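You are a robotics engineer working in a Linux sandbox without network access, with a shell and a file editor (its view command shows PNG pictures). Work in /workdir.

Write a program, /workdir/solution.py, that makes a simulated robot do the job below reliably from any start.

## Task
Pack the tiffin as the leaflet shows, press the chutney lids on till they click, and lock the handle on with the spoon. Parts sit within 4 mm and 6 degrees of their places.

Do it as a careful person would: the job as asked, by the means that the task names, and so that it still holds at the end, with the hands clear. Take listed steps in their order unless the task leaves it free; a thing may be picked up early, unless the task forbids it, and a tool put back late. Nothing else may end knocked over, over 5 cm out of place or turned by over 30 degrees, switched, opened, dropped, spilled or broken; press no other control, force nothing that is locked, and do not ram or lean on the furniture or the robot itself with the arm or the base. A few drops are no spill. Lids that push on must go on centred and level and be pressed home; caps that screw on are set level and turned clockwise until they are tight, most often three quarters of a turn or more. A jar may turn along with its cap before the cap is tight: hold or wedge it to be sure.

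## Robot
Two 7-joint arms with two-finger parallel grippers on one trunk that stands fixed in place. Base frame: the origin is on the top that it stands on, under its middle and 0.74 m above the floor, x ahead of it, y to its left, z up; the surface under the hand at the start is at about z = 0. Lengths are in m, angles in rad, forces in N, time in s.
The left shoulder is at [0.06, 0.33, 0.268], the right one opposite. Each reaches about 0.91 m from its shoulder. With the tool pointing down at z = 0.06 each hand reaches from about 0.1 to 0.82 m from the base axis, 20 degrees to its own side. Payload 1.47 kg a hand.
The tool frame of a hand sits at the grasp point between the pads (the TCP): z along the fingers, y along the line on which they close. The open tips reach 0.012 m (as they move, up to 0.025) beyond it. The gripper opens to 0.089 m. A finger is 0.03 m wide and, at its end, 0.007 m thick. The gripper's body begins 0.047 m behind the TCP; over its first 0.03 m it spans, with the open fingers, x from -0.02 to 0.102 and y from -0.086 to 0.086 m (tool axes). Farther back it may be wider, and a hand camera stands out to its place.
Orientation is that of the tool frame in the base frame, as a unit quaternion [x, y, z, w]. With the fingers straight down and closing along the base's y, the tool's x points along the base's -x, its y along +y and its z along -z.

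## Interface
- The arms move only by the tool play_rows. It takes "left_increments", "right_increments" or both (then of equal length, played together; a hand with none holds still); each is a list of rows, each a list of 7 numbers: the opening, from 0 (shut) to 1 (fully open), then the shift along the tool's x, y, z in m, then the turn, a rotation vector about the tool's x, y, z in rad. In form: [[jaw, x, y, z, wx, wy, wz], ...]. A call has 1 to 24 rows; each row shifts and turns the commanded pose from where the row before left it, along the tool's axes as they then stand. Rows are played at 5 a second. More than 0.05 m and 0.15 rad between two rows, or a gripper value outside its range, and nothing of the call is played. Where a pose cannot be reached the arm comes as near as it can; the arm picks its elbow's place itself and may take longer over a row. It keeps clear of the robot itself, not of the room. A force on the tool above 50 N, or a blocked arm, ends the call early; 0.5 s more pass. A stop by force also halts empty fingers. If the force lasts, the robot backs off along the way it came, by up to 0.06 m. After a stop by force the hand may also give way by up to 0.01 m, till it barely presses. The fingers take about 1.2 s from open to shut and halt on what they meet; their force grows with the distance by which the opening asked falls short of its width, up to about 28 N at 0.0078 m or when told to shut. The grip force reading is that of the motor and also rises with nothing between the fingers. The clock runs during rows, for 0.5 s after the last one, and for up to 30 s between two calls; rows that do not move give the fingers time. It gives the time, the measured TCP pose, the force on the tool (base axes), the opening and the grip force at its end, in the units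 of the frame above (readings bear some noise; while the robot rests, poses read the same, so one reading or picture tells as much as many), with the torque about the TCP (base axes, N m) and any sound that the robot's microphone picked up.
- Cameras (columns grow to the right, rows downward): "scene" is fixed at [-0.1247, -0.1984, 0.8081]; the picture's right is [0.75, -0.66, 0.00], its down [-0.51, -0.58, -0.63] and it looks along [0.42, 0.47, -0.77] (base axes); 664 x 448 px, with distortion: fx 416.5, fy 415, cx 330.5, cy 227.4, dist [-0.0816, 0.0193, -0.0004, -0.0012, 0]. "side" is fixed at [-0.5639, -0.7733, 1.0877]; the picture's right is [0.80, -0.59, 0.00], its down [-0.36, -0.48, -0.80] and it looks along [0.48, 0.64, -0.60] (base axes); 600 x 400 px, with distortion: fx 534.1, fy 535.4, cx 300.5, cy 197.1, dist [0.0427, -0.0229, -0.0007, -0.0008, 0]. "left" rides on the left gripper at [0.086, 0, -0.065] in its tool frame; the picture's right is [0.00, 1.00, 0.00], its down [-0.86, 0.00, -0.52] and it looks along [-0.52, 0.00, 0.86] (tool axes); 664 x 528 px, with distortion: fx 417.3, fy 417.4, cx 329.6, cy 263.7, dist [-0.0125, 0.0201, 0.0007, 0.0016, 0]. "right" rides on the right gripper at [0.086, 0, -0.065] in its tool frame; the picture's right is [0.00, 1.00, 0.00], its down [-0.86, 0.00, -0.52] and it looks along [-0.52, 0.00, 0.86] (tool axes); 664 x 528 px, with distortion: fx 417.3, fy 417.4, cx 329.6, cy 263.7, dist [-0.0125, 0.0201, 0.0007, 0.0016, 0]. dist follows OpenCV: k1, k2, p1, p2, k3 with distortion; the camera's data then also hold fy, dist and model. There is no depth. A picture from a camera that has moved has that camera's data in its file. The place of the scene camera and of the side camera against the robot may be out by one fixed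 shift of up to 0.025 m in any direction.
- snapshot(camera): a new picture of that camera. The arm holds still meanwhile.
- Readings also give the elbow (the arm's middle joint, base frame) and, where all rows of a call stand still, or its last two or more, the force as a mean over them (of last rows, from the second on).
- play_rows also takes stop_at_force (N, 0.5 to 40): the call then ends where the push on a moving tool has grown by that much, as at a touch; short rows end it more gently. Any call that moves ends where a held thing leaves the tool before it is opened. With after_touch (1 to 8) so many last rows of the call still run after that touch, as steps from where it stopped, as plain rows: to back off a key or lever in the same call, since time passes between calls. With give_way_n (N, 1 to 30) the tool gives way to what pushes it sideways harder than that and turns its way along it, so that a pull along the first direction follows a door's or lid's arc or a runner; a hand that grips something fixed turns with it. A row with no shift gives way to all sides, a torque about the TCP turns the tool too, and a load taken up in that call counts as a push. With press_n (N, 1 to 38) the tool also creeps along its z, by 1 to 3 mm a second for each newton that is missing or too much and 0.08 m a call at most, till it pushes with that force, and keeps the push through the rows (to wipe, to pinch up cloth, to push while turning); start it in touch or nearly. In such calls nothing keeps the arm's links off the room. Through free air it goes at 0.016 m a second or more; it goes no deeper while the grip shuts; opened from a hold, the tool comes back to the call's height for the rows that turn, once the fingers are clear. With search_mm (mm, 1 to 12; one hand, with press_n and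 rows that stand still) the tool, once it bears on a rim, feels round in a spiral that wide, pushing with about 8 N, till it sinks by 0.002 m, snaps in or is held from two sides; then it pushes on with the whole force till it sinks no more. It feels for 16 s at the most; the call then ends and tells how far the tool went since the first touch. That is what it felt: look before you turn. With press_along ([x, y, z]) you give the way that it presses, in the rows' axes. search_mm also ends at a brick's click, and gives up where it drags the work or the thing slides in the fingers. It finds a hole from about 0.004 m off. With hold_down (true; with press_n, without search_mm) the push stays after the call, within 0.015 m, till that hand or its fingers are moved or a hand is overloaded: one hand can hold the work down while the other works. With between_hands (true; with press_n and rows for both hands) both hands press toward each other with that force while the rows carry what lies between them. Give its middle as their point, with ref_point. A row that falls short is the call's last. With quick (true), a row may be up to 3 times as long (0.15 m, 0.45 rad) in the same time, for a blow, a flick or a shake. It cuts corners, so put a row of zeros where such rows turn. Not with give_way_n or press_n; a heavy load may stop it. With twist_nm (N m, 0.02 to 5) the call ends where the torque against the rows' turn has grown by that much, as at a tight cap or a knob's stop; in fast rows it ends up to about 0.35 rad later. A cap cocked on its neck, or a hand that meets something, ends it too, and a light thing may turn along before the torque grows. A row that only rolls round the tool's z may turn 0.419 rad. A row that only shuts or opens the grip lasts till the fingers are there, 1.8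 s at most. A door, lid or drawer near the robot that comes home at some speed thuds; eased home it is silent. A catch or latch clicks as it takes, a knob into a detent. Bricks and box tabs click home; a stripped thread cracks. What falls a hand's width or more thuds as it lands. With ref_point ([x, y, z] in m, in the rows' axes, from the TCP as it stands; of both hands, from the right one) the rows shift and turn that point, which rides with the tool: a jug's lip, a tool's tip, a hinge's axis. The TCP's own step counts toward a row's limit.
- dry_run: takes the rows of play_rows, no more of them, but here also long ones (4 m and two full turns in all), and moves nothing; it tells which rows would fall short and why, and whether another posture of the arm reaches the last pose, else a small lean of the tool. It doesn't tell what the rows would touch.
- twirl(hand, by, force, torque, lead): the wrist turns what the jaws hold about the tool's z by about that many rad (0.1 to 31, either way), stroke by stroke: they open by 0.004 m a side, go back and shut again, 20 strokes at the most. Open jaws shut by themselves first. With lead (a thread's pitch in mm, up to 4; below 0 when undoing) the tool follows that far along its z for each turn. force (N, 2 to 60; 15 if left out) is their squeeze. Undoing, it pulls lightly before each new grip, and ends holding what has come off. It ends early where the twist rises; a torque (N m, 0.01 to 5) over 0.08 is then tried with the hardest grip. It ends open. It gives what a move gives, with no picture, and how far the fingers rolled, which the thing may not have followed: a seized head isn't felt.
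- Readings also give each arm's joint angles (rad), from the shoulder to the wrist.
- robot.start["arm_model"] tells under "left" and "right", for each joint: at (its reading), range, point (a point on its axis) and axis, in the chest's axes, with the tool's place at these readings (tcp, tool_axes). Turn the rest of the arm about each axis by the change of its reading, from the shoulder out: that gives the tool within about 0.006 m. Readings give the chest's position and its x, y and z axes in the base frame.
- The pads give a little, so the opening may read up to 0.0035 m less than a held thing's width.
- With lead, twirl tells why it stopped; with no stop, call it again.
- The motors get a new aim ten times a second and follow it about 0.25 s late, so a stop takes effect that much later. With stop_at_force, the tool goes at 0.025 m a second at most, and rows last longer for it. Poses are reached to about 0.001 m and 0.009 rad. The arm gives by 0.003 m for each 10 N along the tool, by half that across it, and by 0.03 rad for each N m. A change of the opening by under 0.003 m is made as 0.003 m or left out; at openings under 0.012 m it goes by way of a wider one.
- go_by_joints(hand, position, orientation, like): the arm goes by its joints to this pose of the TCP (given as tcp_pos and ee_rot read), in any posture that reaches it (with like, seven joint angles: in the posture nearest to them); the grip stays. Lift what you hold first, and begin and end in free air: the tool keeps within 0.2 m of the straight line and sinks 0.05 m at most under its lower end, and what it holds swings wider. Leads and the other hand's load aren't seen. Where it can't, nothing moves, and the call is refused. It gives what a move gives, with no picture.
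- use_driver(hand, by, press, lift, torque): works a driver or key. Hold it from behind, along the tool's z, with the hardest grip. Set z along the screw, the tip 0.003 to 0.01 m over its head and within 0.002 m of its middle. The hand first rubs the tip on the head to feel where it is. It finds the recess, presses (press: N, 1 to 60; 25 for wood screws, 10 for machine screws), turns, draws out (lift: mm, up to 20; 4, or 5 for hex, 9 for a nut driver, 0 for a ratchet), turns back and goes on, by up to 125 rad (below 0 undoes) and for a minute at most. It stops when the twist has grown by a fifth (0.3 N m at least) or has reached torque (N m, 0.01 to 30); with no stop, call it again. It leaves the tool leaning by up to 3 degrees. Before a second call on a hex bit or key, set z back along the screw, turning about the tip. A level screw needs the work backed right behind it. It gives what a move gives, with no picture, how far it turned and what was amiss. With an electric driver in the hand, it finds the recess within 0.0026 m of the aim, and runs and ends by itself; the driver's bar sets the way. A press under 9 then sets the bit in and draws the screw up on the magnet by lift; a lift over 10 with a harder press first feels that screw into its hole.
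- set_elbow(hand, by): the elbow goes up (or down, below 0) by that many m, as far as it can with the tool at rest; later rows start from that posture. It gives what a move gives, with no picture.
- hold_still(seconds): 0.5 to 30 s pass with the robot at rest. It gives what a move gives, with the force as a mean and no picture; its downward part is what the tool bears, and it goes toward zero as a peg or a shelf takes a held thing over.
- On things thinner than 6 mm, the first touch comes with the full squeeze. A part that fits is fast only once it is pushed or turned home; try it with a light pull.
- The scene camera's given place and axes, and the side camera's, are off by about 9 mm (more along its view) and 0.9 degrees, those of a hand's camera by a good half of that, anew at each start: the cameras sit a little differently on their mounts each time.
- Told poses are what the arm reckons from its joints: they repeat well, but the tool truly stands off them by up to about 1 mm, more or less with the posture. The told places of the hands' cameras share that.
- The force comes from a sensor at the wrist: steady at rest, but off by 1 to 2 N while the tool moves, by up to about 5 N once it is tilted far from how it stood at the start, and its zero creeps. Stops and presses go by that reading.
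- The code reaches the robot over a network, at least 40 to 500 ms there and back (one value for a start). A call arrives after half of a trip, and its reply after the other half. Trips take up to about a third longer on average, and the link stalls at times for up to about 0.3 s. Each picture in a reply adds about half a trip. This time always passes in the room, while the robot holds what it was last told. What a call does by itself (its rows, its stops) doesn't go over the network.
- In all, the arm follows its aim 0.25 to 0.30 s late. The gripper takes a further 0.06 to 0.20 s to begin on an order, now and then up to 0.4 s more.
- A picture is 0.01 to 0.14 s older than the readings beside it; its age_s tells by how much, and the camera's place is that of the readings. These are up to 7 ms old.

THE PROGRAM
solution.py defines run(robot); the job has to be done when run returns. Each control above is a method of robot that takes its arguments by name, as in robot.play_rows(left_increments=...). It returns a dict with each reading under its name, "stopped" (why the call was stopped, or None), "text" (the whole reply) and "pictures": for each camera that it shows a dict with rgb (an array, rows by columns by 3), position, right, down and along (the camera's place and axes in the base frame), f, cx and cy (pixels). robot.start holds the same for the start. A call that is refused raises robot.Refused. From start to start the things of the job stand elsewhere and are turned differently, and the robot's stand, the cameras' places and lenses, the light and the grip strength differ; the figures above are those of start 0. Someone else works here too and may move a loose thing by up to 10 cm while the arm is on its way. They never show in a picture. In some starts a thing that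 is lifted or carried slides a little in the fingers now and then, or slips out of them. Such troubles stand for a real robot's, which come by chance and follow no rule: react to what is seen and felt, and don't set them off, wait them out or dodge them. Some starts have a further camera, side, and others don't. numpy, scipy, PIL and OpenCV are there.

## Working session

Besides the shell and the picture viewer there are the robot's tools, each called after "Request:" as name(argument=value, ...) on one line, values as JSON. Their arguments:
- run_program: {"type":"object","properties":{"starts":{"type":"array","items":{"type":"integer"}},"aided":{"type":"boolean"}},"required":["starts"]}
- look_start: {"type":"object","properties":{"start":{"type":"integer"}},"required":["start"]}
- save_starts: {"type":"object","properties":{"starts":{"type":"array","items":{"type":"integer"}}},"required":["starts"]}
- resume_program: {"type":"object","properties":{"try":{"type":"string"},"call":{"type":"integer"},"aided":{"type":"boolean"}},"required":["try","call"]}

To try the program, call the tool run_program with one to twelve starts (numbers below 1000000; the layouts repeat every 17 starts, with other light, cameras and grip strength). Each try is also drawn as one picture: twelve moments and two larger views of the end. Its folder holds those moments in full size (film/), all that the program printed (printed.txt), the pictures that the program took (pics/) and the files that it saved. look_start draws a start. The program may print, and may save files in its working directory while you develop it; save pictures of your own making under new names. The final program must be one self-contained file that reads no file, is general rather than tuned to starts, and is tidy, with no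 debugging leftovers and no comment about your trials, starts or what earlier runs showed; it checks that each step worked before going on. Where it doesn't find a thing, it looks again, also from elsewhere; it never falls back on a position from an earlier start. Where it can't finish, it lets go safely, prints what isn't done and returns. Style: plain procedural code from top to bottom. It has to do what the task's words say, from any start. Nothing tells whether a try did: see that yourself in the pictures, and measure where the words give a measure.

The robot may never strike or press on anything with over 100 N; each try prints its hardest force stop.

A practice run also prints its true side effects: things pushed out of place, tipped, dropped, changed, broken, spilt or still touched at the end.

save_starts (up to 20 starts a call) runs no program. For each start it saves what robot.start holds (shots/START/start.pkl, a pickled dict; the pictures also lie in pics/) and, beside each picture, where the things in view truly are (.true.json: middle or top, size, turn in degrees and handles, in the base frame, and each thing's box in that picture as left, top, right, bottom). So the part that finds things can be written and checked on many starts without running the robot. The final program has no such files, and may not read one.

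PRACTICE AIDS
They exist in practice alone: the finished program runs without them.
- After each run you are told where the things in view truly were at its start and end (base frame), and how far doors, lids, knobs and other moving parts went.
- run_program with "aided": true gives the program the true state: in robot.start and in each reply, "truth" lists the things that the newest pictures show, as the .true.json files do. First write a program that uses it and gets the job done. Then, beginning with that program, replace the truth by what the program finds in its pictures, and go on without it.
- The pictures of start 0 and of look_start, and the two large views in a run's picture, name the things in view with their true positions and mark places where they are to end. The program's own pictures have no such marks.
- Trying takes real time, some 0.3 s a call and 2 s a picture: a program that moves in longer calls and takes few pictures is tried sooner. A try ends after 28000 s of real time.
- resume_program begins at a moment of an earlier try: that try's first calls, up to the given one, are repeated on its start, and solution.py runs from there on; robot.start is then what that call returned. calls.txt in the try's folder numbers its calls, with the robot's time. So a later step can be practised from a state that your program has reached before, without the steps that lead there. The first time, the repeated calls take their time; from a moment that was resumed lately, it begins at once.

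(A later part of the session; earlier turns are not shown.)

View /workdir/pics/m0.png

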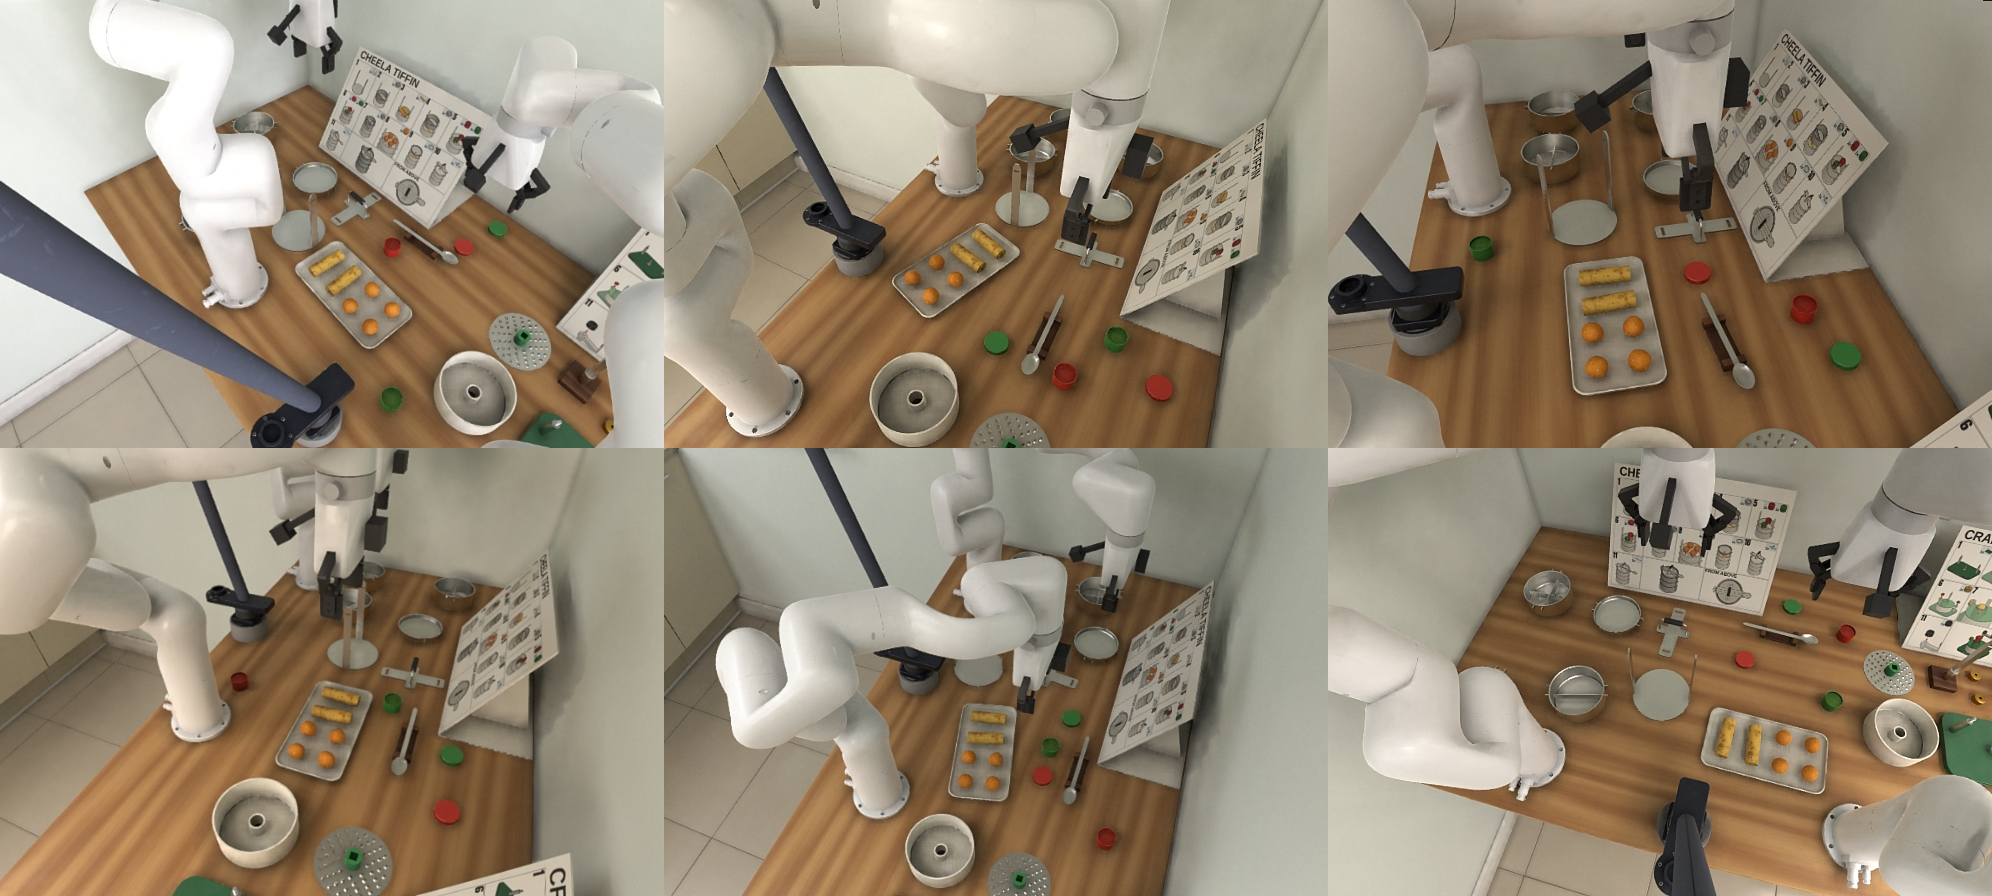

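```bash
cd /workdir; cat > t2.py <<'E'
import json,pickle,cv2,numpy as np,glob
for s in range(17):
    st=pickle.load(open(f'shots/{s}/start.pkl','rb'))
    t=json.load(open(f'shots/{s}/pics/000_scene.true.json'))['things']
    sh={'tiffin carrier':'C','two-part tiffin tin':'T2','four-part tiffin tin':'T4','shallow tiffin cover':'cov','carrying handle':'H','locking spoon':'S','cheela roll':'R','mint chutney pot':'mint','tomato chutney pot':'tom','chutney pot lid':'lid'}
    seen=set();o2=[]
    for o in t:
        if o['name']=='laddu' or (o['name']=='cheela roll' and 'R' in seen): continue
        n=sh.get(o['name'],o['name']);seen.add(n)
        o2.append(f"{n}({o['centre'][0]*100:.0f},{o['centre'][1]*100:.0f}"+(f",{o['yaw']:.0f})" if n not in('mint','tom','lid') else ')'))
    print(s,' '.join(o2),len(st['pictures']))
E
python3 t2.py
```

```text
0 C(25,36,-90) T2(10,52,175) T2(18,67,-169) T4(39,74,137) cov(40,47,-89) H(41,32,-2) S(45,13,-87) R(24,24,-4) mint(12,-7) tom(38,17) lid(63,4) 4
1 C(25,31,-83) T2(20,48,16) T2(24,68,-130) T4(46,61,-98) cov(44,40,-108) H(44,24,4) S(43,0,-89) R(24,16,-23) mint(56,4) tom(50,-6) lid(36,-5) 4
2 C(26,21,25) T2(21,40,80) T2(22,60,169) T4(46,56,17) cov(45,30,-70) H(46,16,0) S(45,-11,-83) R(28,6,-2) mint(8,16) tom(58,-7) lid(62,-16) 4
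3 C(30,0,-87) T2(23,18,71) T2(22,37,118) T4(50,36,-94) cov(44,17,-79) H(46,-3,2) S(49,-24,-89) R(32,-17,-1) mint(44,-15) tom(8,-20) lid(58,-24) 4
4 C(13,9,10) T2(25,27,-104) T2(14,48,-116) T4(37,44,7) cov(41,27,-95) H(32,13,-5) S(46,-13,-90) R(22,-6,12) mint(38,-10) tom(56,-27) lid(41,1) 4
5 C(27,11,-83) T2(21,29,-76) T2(16,48,-7) T4(47,46,1) cov(46,27,-99) H(45,12,-2) S(50,-14,-93) R(20,-5,-4) mint(34,-27) tom(54,-30) lid(60,-16) 4
6 C(30,3,-90) T2(30,19,-83) T2(22,40,75) T4(45,30,-87) cov(45,10,-84) H(46,-4,0) S(49,-27,-96) R(30,-13,-2) mint(16,0) tom(42,-21) lid(60,-35) 4
7 C(29,-0,-94) T2(22,17,-107) T2(31,39,28) T4(50,36,-87) cov(43,17,-82) H(46,-2,4) S(51,-21,-87) R(25,-17,-6) mint(38,-21) tom(45,-14) lid(36,-30) 4
8 C(28,10,179) T2(22,27,24) T2(32,48,31) T4(51,46,4) cov(43,22,-95) H(45,7,2) S(43,-18,-75) R(30,-3,-2) mint(46,-2) tom(11,-11) lid(56,-24) 4
9 C(22,8,-176) T2(22,27,-180) T2(17,46,-175) T4(45,38,-106) cov(46,20,-90) H(43,6,14) S(50,-14,-96) R(28,-6,0) mint(40,-10) tom(42,-24) lid(56,-24) 4
10 C(24,35,-9) T2(11,52,-92) T2(12,73,76) T4(42,70,-58) cov(40,44,-83) H(41,30,-3) S(45,14,-88) R(24,21,-1) mint(38,16) tom(12,2) lid(38,6) 4
11 C(29,7,-93) T2(22,26,-78) T2(21,45,105) T4(46,37,-82) cov(44,17,-94) H(46,-1,5) S(46,-22,-112) R(29,-9,0) mint(25,-35) tom(62,-22) lid(9,-16) 4
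12 C(30,16,-91) T2(21,36,78) T2(29,54,-75) T4(49,50,89) cov(43,33,-85) H(46,11,0) S(51,-8,-90) R(32,-1,-8) mint(32,30) tom(46,-2) lid(58,-15) 4
13 C(24,17,-171) T2(23,34,-99) T2(17,52,-96) T4(42,47,-2) cov(41,29,-98) H(41,11,0) S(40,-8,-102) R(25,2,-2) mint(58,-10) tom(14,-3) lid(39,-24) 4
14 C(17,1,-94) T2(28,21,-123) T2(26,42,47) T4(44,29,-93) cov(46,9,-94) H(46,-4,0) S(50,-21,-83) R(28,-14,2) mint(29,-0) tom(42,-19) lid(58,-35) 4
15 C(24,30,115) T2(17,48,-78) T2(18,68,37) T4(50,62,-104) cov(46,40,-88) H(46,26,-2) S(50,8,-84) R(20,14,0) mint(35,3) tom(63,6) lid(55,-0) 4
16 C(16,1,-75) T2(31,19,-88) T2(33,35,-2) T4(50,34,-180) cov(46,9,-88) H(46,-4,0) S(51,-22,-88) R(31,-14,-4) mint(61,-28) tom(16,-19) lid(43,-17) 4
```

View /workdir/pics/m6.png

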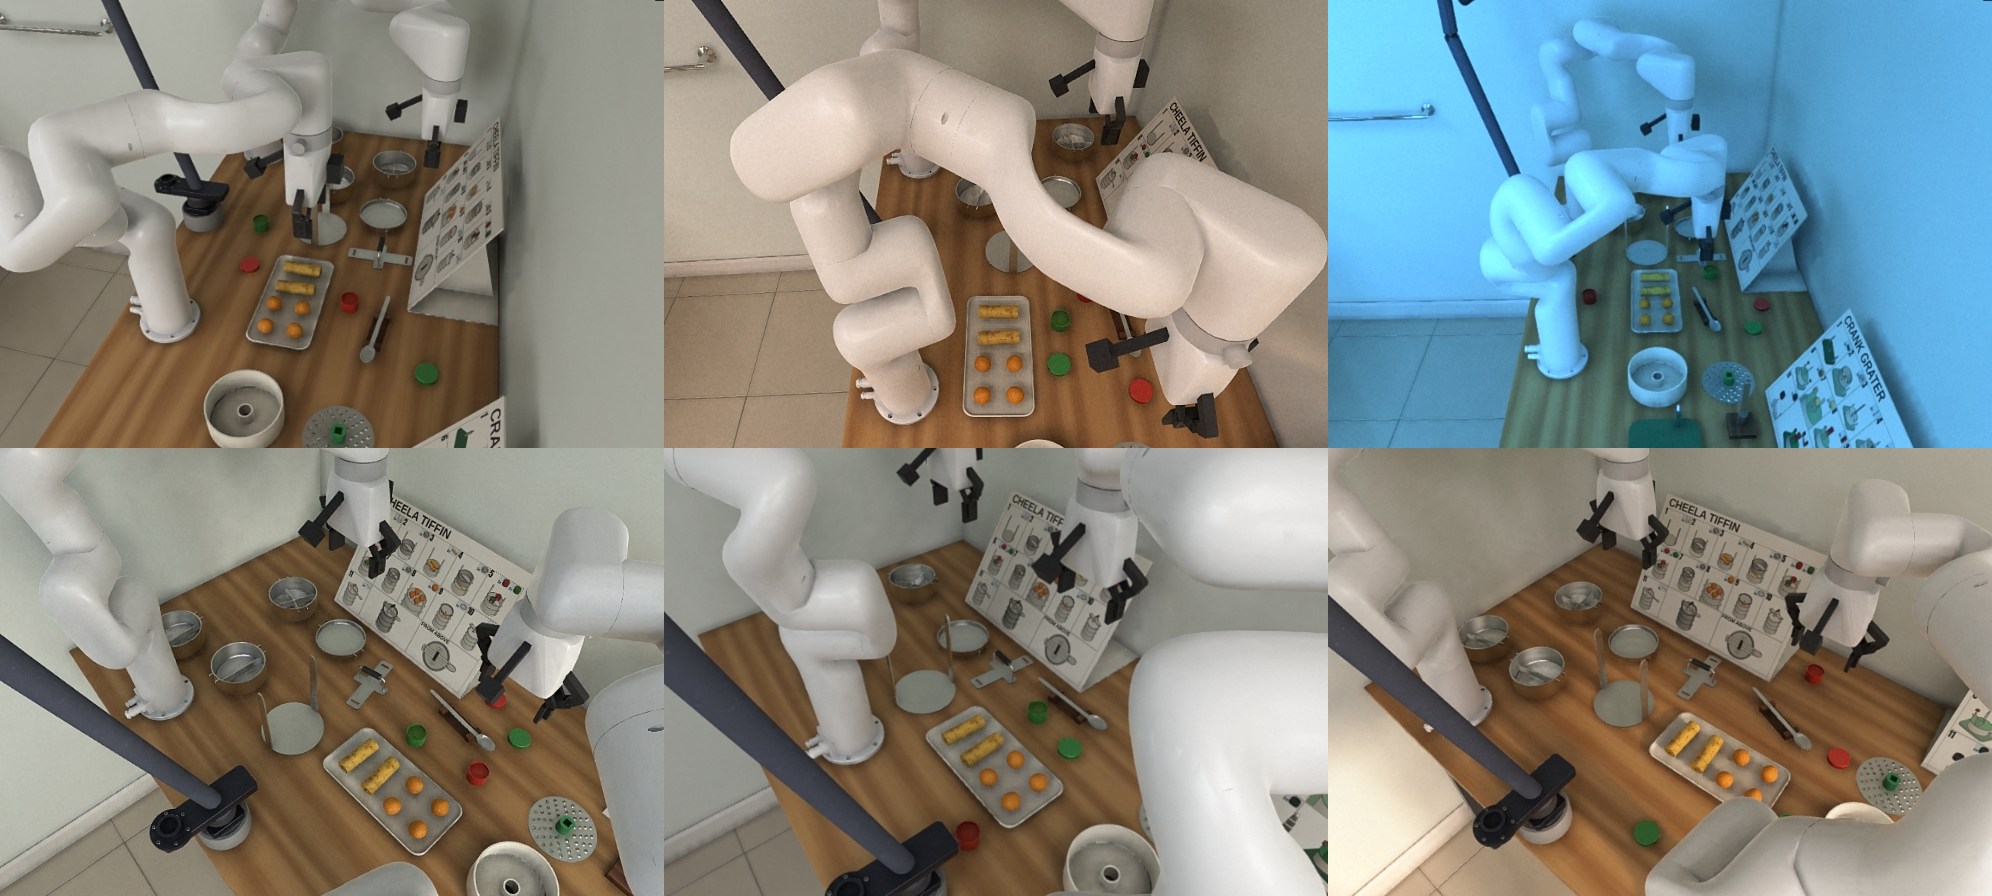

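View /workdir/pics/m12.png

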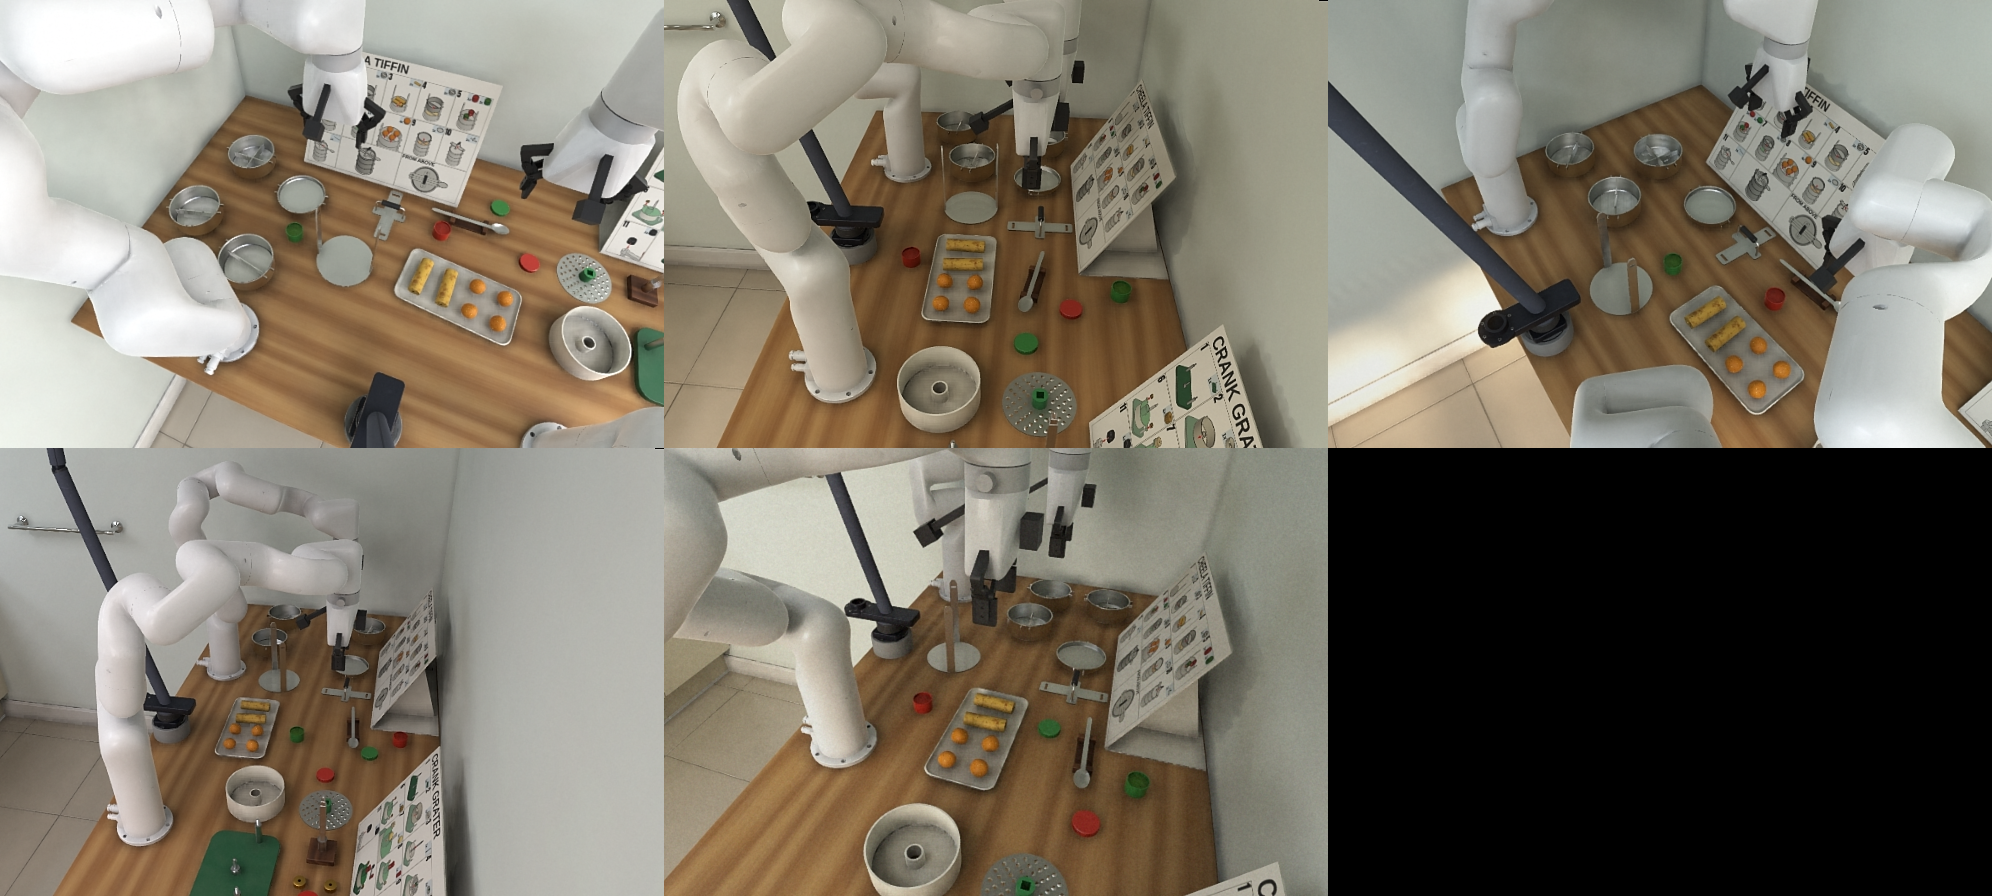

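```bash
cd /workdir; cat > t3.py <<'E'
import json,pickle,cv2,numpy as np
def ray(p,u,v):
    K=np.array([[p['f'],0,p['cx']],[0,p['fy'],p['cy']],[0,0,1]])
    x,y=cv2.undistortPoints(np.array([[[u,v]]],float),K,p['dist']).ravel()
    return p['along']+x*p['right']+y*p['down']
def g(p,u,v,z=0):
    d=ray(p,u,v);return p['position']+d*(z-p['position'][2])/d[2]
st=pickle.load(open('shots/0/start.pkl','rb'))['pictures']
print(g(st['left'],400,194),g(st['right'],480,199),g(st['right'],447,368),g(st['left'],620,342))
def tri(obs):
    A=np.zeros((3,3));b=np.zeros(3)
    for p,u,v in obs:
        d=ray(p,u,v);d/=np.linalg.norm(d);M=np.eye(3)-np.outer(d,d);A+=M;b+=M@p['position']
    return np.linalg.solve(A,b)
print(tri([(st['scene'],359,47),(st['side'],351,83)]))
E
python3 t3.py
mkdir -p dev; cat > dev/x_base.py <<'E'
import numpy as np, cv2, pickle
from scipy.spatial.transform import Rotation as Rot
S={}
def pose(h):
    r=S['r'];return np.array(r[h+'_tcp_pos']),Rot.from_quat(r[h+'_ee_rot']).as_matrix()
def down(yaw=0,pitch=0):
    return Rot.from_euler('z',yaw,degrees=True).as_matrix()@Rot.from_euler('y',-pitch,degrees=True).as_matrix()@np.diag([-1.,1,-1])
def move(h,p,R=None,jaw=None,step=0.04,**kw):
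    robot=S['robot']
    p0,R0=pose(h)
    if R is None:R=R0
    if jaw is None: jaw=S.get(h+'jaw',1.)
    S[h+'jaw']=jaw
    p=np.array(p,float)
    w=Rot.from_matrix(R0.T@R).as_rotvec()
    n=int(max(1,np.ceil(np.linalg.norm(p-p0)/step),np.ceil(np.linalg.norm(w)/0.14)))
    rows=[]
    for i in range(n):
        Ri=R0@Rot.from_rotvec(w*i/n).as_matrix()
        rows.append([jaw,*(Ri.T@(p-p0)/n),*(w/n)])
    for i in range(0,n,24):
        S['r']=robot.play_rows(**{h+'_increments':[[float(x) for x in r] for r in rows[i:i+24]]},**kw)
        if S['r']['stopped']: print('STOP',S['r']['stopped']);break
    e=np.linalg.norm(pose(h)[0]-p)
    if e>0.003: print('short',h,p,pose(h)[0])
    return S['r']
CAM=np.array([0.086,0,-0.065]);AL=np.array([-0.519,0,0.855])
def snap(h,name):
    r=S['robot'].snapshot(camera=h)
    p=r['pictures'][h];p['tcp']=pose(h) if h in('left','right') else None;p['truth']=r.get('truth')
    pickle.dump(p,open(name+'.pkl','wb'))
    return r
def view(h,t,dist,yaw=0,pitch=0,name=None):
    R=down(yaw,pitch)
    a=np.array([-0.36,0,0.933])
    move(h,np.array(t)-R@(CAM+a*dist),R)
    return snap(h,name)
E
cat dev/x_base.py > solution.py; cat >> solution.py <<'E'
def run(robot):
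    S['robot']=robot;S['r']=robot.start
    print([m for m in dir(robot) if m[0]!='_'])
    r=move('right',[0.35,-0.3,0.35]);print(r['text'],r.keys(),list(r['pictures']))
    r=view('left',[0.56,0.37,0.14],0.36,0,30,'all');print(r['text'],r.keys())
    for j,(x,z) in enumerate([(0.605,0.18),(0.565,0.115),(0.525,0.045)]):
        for i,y in enumerate([0.49,0.37,0.25][::1 if j%2==0 else -1]):
            view('left',[x,y,z],0.2,0,[30,25,5][j],f'l{j}{i}')
    move('left',[0.43,0.4,0.35],down())
E
```

```text
[0.50425704 0.57859814 0.        ] [0.50987356 0.15630139 0.        ] [0.70322141 0.15692503 0.        ] [0.70081874 0.87089341 0.        ]
[0.62709237 0.53626312 0.27832003]
```

Request:
run_program(starts=[0], aided=true)

```text
start 0: the program ran to its end; ended at 33 s after 22 calls; force stops 0; side effects: none; picture: runs/002_start0/film.png
truly, at the start (base frame, m): tiffin carrier middle [0.254, 0.364, 0.09], turned -90.0 degrees; two-part tiffin tin middle [0.098, 0.518, 0.025], turned 175.0 degrees; two-part tiffin tin middle [0.176, 0.673, 0.025], turned -169.0 degrees; four-part tiffin tin middle [0.386, 0.739, 0.025], turned 137.0 degrees; shallow tiffin cover middle [0.396, 0.47, 0.009], turned -89.0 degrees; carrying handle middle [0.411, 0.322, 0.025], turned -2.0 degrees; locking spoon middle [0.45, 0.132, 0.019], turned -87.0 degrees; cheela roll middle [0.236, 0.238, 0.015], turned -4.0 degrees; cheela roll middle [0.233, 0.179, 0.015], turned 1.0 degrees; laddu middle [0.2, 0.121, 0.019], turned 88.0 degrees; laddu middle [0.197, 0.059, 0.019], turned 158.0 degrees; laddu middle [0.262, 0.118, 0.019], turned -132.0 degrees; laddu middle [0.259, 0.056, 0.019], turned -62.0 degrees; mint chutney pot middle [0.125, -0.072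, 0.014], turned -137.0 degrees; tomato chutney pot middle [0.381, 0.171, 0.014], turned 24.0 degrees; chutney pot lid middle [0.628, 0.04, 0.005], turned 91.0 degrees
truly, at the end (base frame, m): tiffin carrier middle [0.254, 0.364, 0.09], turned -90.0 degrees; two-part tiffin tin middle [0.098, 0.518, 0.025], turned 175.0 degrees; two-part tiffin tin middle [0.176, 0.673, 0.025], turned -169.0 degrees; four-part tiffin tin middle [0.386, 0.739, 0.025], turned 137.0 degrees; shallow tiffin cover middle [0.396, 0.47, 0.009], turned -89.0 degrees; carrying handle middle [0.411, 0.322, 0.025], turned -2.0 degrees; locking spoon middle [0.45, 0.132, 0.019], turned -87.0 degrees; cheela roll middle [0.236, 0.238, 0.015], turned -4.0 degrees; cheela roll middle [0.233, 0.179, 0.015], turned 1.0 degrees; laddu middle [0.2, 0.121, 0.019], turned 88.0 degrees; laddu middle [0.197, 0.059, 0.019], turned 158.0 degrees; laddu middle [0.262, 0.118, 0.019], turned -132.0 degrees; laddu middle [0.259, 0.056, 0.019], turned -62.0 degrees; mint chutney pot middle [0.125, -0.072, 0.014], turned -137.0 degrees; tomato chutney pot middle [0.381, 0.171, 0.014], turned 24.0 degrees; chutney pot lid middle [0.628, 0.04, 0.005], turned 91.0 degrees
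['Refused', 'start']
time_s: 3.6
left_tcp_pos: [0.4329, 0.5069, 0.3315]
left_ee_rot: [-0.001, 1.0, 0.0, 0.0]
left_ft_force: [0.0, 0.1, 0.0]
left_torque: [-0.01, 0.0, 0.0]
left_grip_width: 0.0888
left_grasp_force: 0.0
left_joint angles: [-0.941, -0.251, 0.433, 1.981, 0.106, 1.391, 2.606]
left_elbow: [0.0619, 0.295, 0.5641]
right_tcp_pos: [0.3509, -0.299, 0.35]
right_ee_rot: [0.0, 1.0, 0.0, 0.0]
right_ft_force: [0.1, 0.3, 0.3]
right_torque: [-0.05, 0.02, -0.01]
right_grip_width: 0.0888
right_grasp_force: 0.0
right_joint angles: [0.374, -0.641, -0.182, 2.244, -0.108, 1.531, -2.909]
right_elbow: [-0.0609, -0.388, 0.534]
right joints allow a turn about the tool's z of: [6.283, -1.571]
chest position: [-0.0, 0.0002, 0.2678]
chest axes: [[1.0, 0.0, 0.0], [0.0, 1.0, 0.0], [0.0, 0.0, 1.0]] dict_keys(['stopped', 'text', 'time_s', 'left_tcp_pos', 'left_ee_rot', 'left_ft_force', 'left_torque', 'left_grip_width', 'left_grasp_force', 'left_joint angles', 'left_elbow', 'right_tcp_pos', 'right_ee_rot', 'right_ft_force', 'right_torque', 'right_grip_width', 'right_grasp_force', 'right_joint angles', 'right_elbow', "right joints allow a turn about the tool's z of", 'chest position', 'chest axes', 'truth', 'pictures']) []
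taken dict_keys(['stopped', 'text', 'taken', 'truth', 'pictures'])
```

```bash
cd /workdir/runs/002_start0; ls . pics film; cat calls.txt | cut -c1-200 | head -30; python3 -c "
import pickle,cv2,numpy as np
L=lambda n:pickle.load(open(n+'.pkl','rb'))['rgb'][::-1,::-1,::-1]
cv2.imwrite('/workdir/pics/a.png',cv2.resize(L('all'),None,fx=2.5,fy=2.5,interpolation=cv2.INTER_CUBIC))
rows=[np.hstack([L(f'l{j}{i}') for i in range(3)][::1 if j%2==0 else -1]) for j in range(3)]
cv2.imwrite('/workdir/pics/b.png',np.vstack(rows))
"
```

```text
.:
all.pkl
calls.txt
film
film.png
l00.pkl
l01.pkl
l02.pkl
l10.pkl
l11.pkl
l12.pkl
l20.pkl
l21.pkl
l22.pkl
pics
printed.txt
solution.py

film:
00_0s.png
01_5s.png
02_5s.png
03_10s.png
04_10s.png
05_17s.png
06_17s.png
07_22s.png
08_22s.png
09_30s.png
10_30s.png
11_33s.png

pics:
000_left.json
000_left.png
000_right.json
000_right.png
000_scene.json
000_scene.png
000_side.json
000_side.png
004_left.json
004_left.png
006_left.json
006_left.png
009_left.json
009_left.png
011_left.json
011_left.png
013_left.json
013_left.png
016_left.json
016_left.png
018_left.json
018_left.png
021_left.json
021_left.png
023_left.json
023_left.png
026_left.json
026_left.png
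1 3.6 s play_rows
2 5.3 s play_rows
3 5.7 s snapshot
4 8.2 s play_rows
5 8.6 s snapshot
6 10.3 s play_rows
7 10.7 s snapshot
8 12.6 s play_rows
9 12.9 s snapshot
10 14.4 s play_rows
11 14.8 s snapshot
12 16.7 s play_rows
13 17.1 s snapshot
14 19.5 s play_rows
15 19.9 s snapshot
16 22.4 s play_rows
17 22.8 s snapshot
18 24.7 s play_rows
19 25.1 s snapshot
20 29.5 s play_rows
21 29.9 s snapshot
22 33.2 s play_rows
```

View /workdir/pics/a.png

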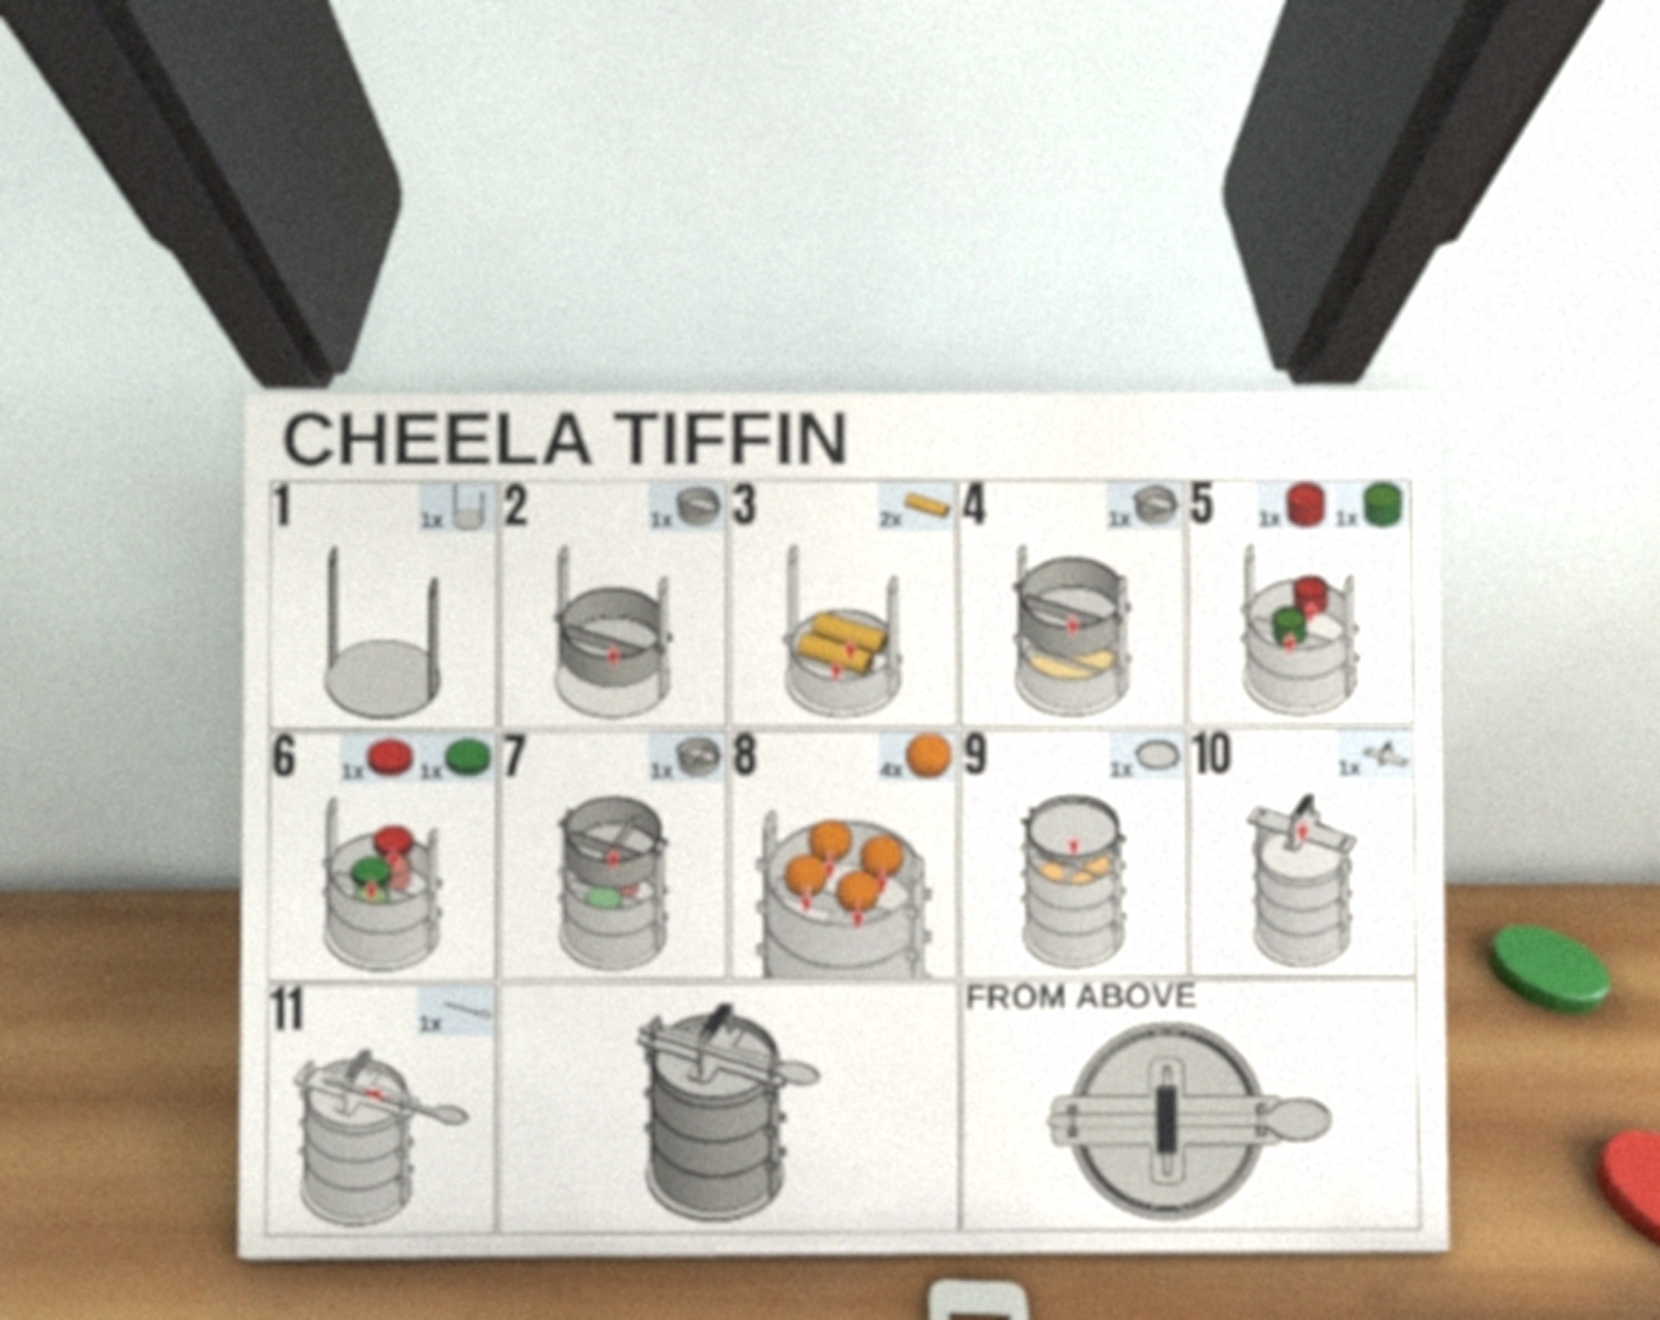

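View /workdir/pics/b.png

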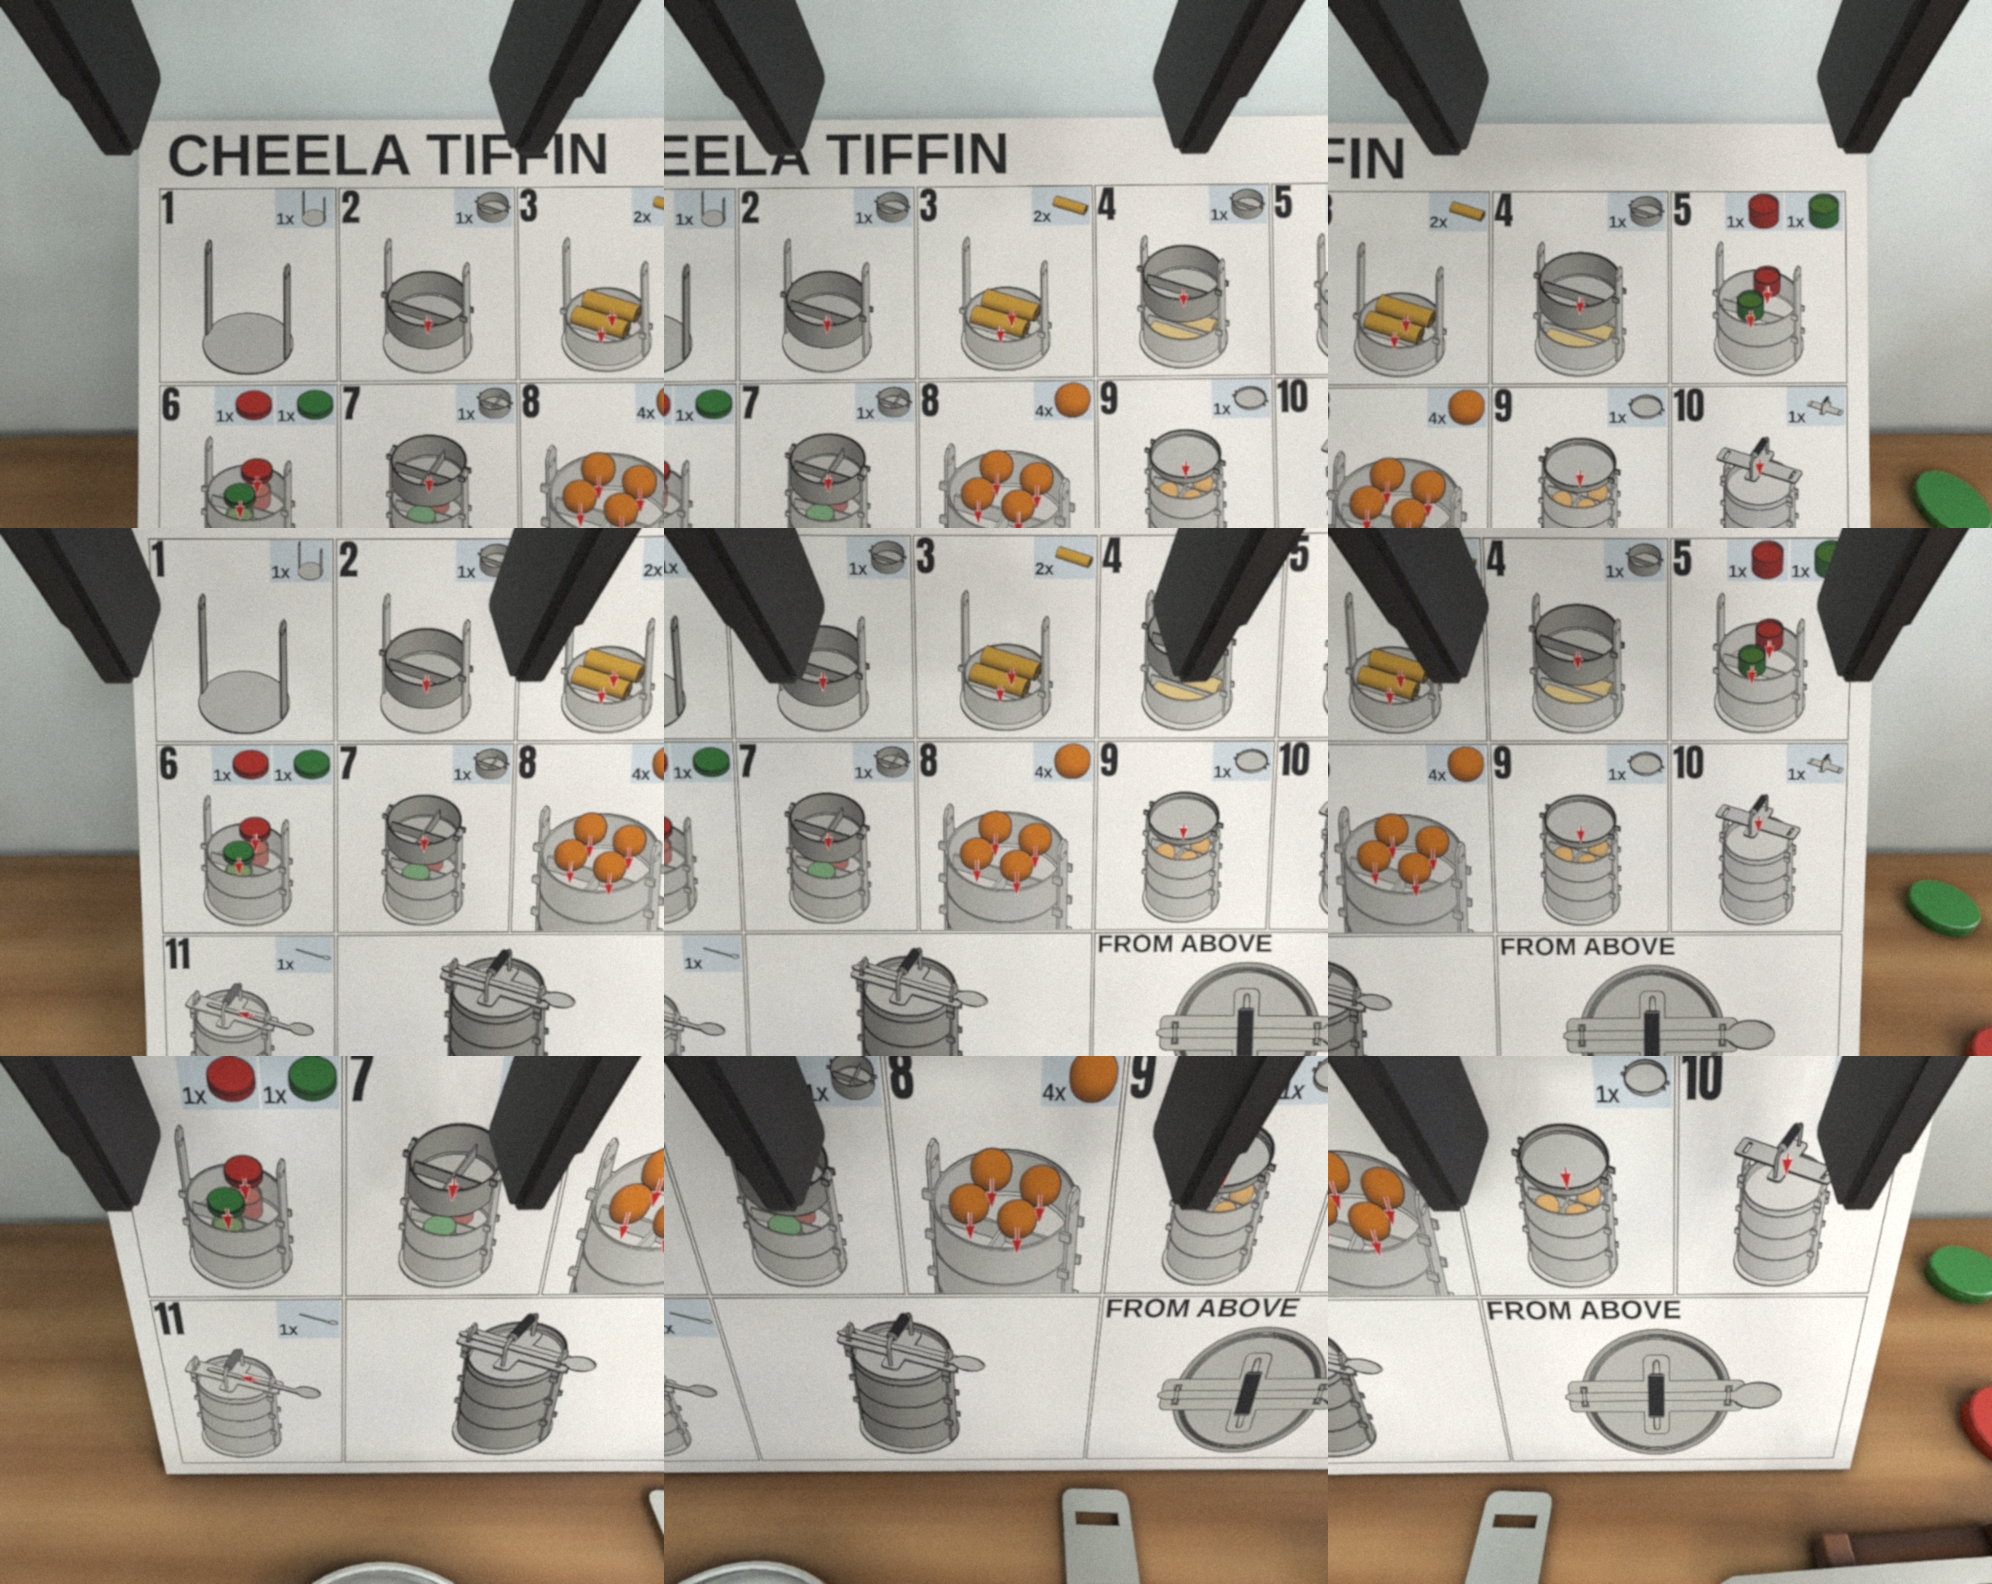

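```bash
cd /workdir; cat > t4.py <<'E'
import json,pickle,cv2,numpy as np,glob
ims=[]
for s in range(17):
    st=pickle.load(open(f'shots/{s}/start.pkl','rb'))
    for h in('left','right'):
        p=st['pictures'][h]
        if h=='left':print(s,p['f'],p['fy'],p['cx'],p['cy'],p['dist'],p['position']-st[h+'_tcp_pos'],p['along'])
        im=cv2.resize(p['rgb'][:,:,::-1],(332,264),interpolation=cv2.INTER_AREA)
        cv2.putText(im,f'{s}{h[0]}',(5,20),0,0.7,(255,0,255),2);ims.append(im)
ims+=[ims[0]*0]*2
cv2.imwrite('pics/a.png',np.vstack([np.hstack(ims[i:i+6]) for i in range(0,36,6)]))
E
python3 t4.py
```

```text
0 417.3 417.4 329.6 263.7 [-0.0125  0.0201  0.0007  0.0016  0.    ] [-0.0869  0.0004  0.0648] [ 5.190e-01  5.000e-04 -8.547e-01]
1 417.3 417.4 329.6 263.7 [-0.0125  0.0201  0.0007  0.0016  0.    ] [-8.68e-02 -1.00e-04  6.48e-02] [ 5.169e-01 -8.000e-04 -8.561e-01]
2 417.3 417.4 329.6 263.7 [-0.0125  0.0201  0.0007  0.0016  0.    ] [-0.0863  0.0005  0.0649] [ 0.517  0.001 -0.856]
3 417.3 417.4 329.6 263.7 [-0.0125  0.0201  0.0007  0.0016  0.    ] [-0.0858  0.0003  0.065 ] [ 0.5184 -0.0011 -0.8551]
4 417.3 417.4 329.6 263.7 [-0.0125  0.0201  0.0007  0.0016  0.    ] [-0.0863 -0.0007  0.0649] [ 5.184e-01 -3.000e-04 -8.552e-01]
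5 417.3 417.4 329.6 263.7 [-0.0125  0.0201  0.0007  0.0016  0.    ] [-0.0867 -0.0005  0.0645] [ 5.174e-01 -2.000e-04 -8.558e-01]
6 417.3 417.4 329.6 263.7 [-0.0125  0.0201  0.0007  0.0016  0.    ] [-0.0867 -0.0003  0.0648] [ 5.172e-01  1.000e-04 -8.559e-01]
7 417.3 417.4 329.6 263.7 [-0.0125  0.0201  0.0007  0.0016  0.    ] [-0.0869  0.      0.0647] [ 0.518   0.0044 -0.8553]
8 417.3 417.4 329.6 263.7 [-0.0125  0.0201  0.0007  0.0016  0.    ] [-0.087   0.0002  0.0647] [ 0.5184 -0.0016 -0.8551]
9 417.3 417.4 329.6 263.7 [-0.0125  0.0201  0.0007  0.0016  0.    ] [-0.0865 -0.0009  0.0652] [ 5.176e-01 -8.000e-04 -8.556e-01]
10 417.3 417.4 329.6 263.7 [-0.0125  0.0201  0.0007  0.0016  0.    ] [-0.0862 -0.0004  0.0648] [ 5.169e-01 -1.000e-04 -8.561e-01]
11 417.3 417.4 329.6 263.7 [-0.0125  0.0201  0.0007  0.0016  0.    ] [-0.0864 -0.0003  0.0651] [ 5.153e-01 -4.000e-04 -8.570e-01]
12 417.3 417.4 329.6 263.7 [-0.0125  0.0201  0.0007  0.0016  0.    ] [-0.0866  0.0004  0.0648] [ 0.5171 -0.0013 -0.8559]
13 417.3 417.4 329.6 263.7 [-0.0125  0.0201  0.0007  0.0016  0.    ] [-0.0866  0.0008  0.0645] [ 0.5173 -0.003  -0.8558]
14 417.3 417.4 329.6 263.7 [-0.0125  0.0201  0.0007  0.0016  0.    ] [-0.087   0.0007  0.0645] [ 0.519   0.002  -0.8548]
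15 417.3 417.4 329.6 263.7 [-0.0125  0.0201  0.0007  0.0016  0.    ] [-0.0864  0.0006  0.0646] [ 5.178e-01  1.000e-04 -8.555e-01]
16 417.3 417.4 329.6 263.7 [-0.0125  0.0201  0.0007  0.0016  0.    ] [-0.0856 -0.0003  0.0649] [ 5.181e-01 -2.000e-04 -8.554e-01]
```

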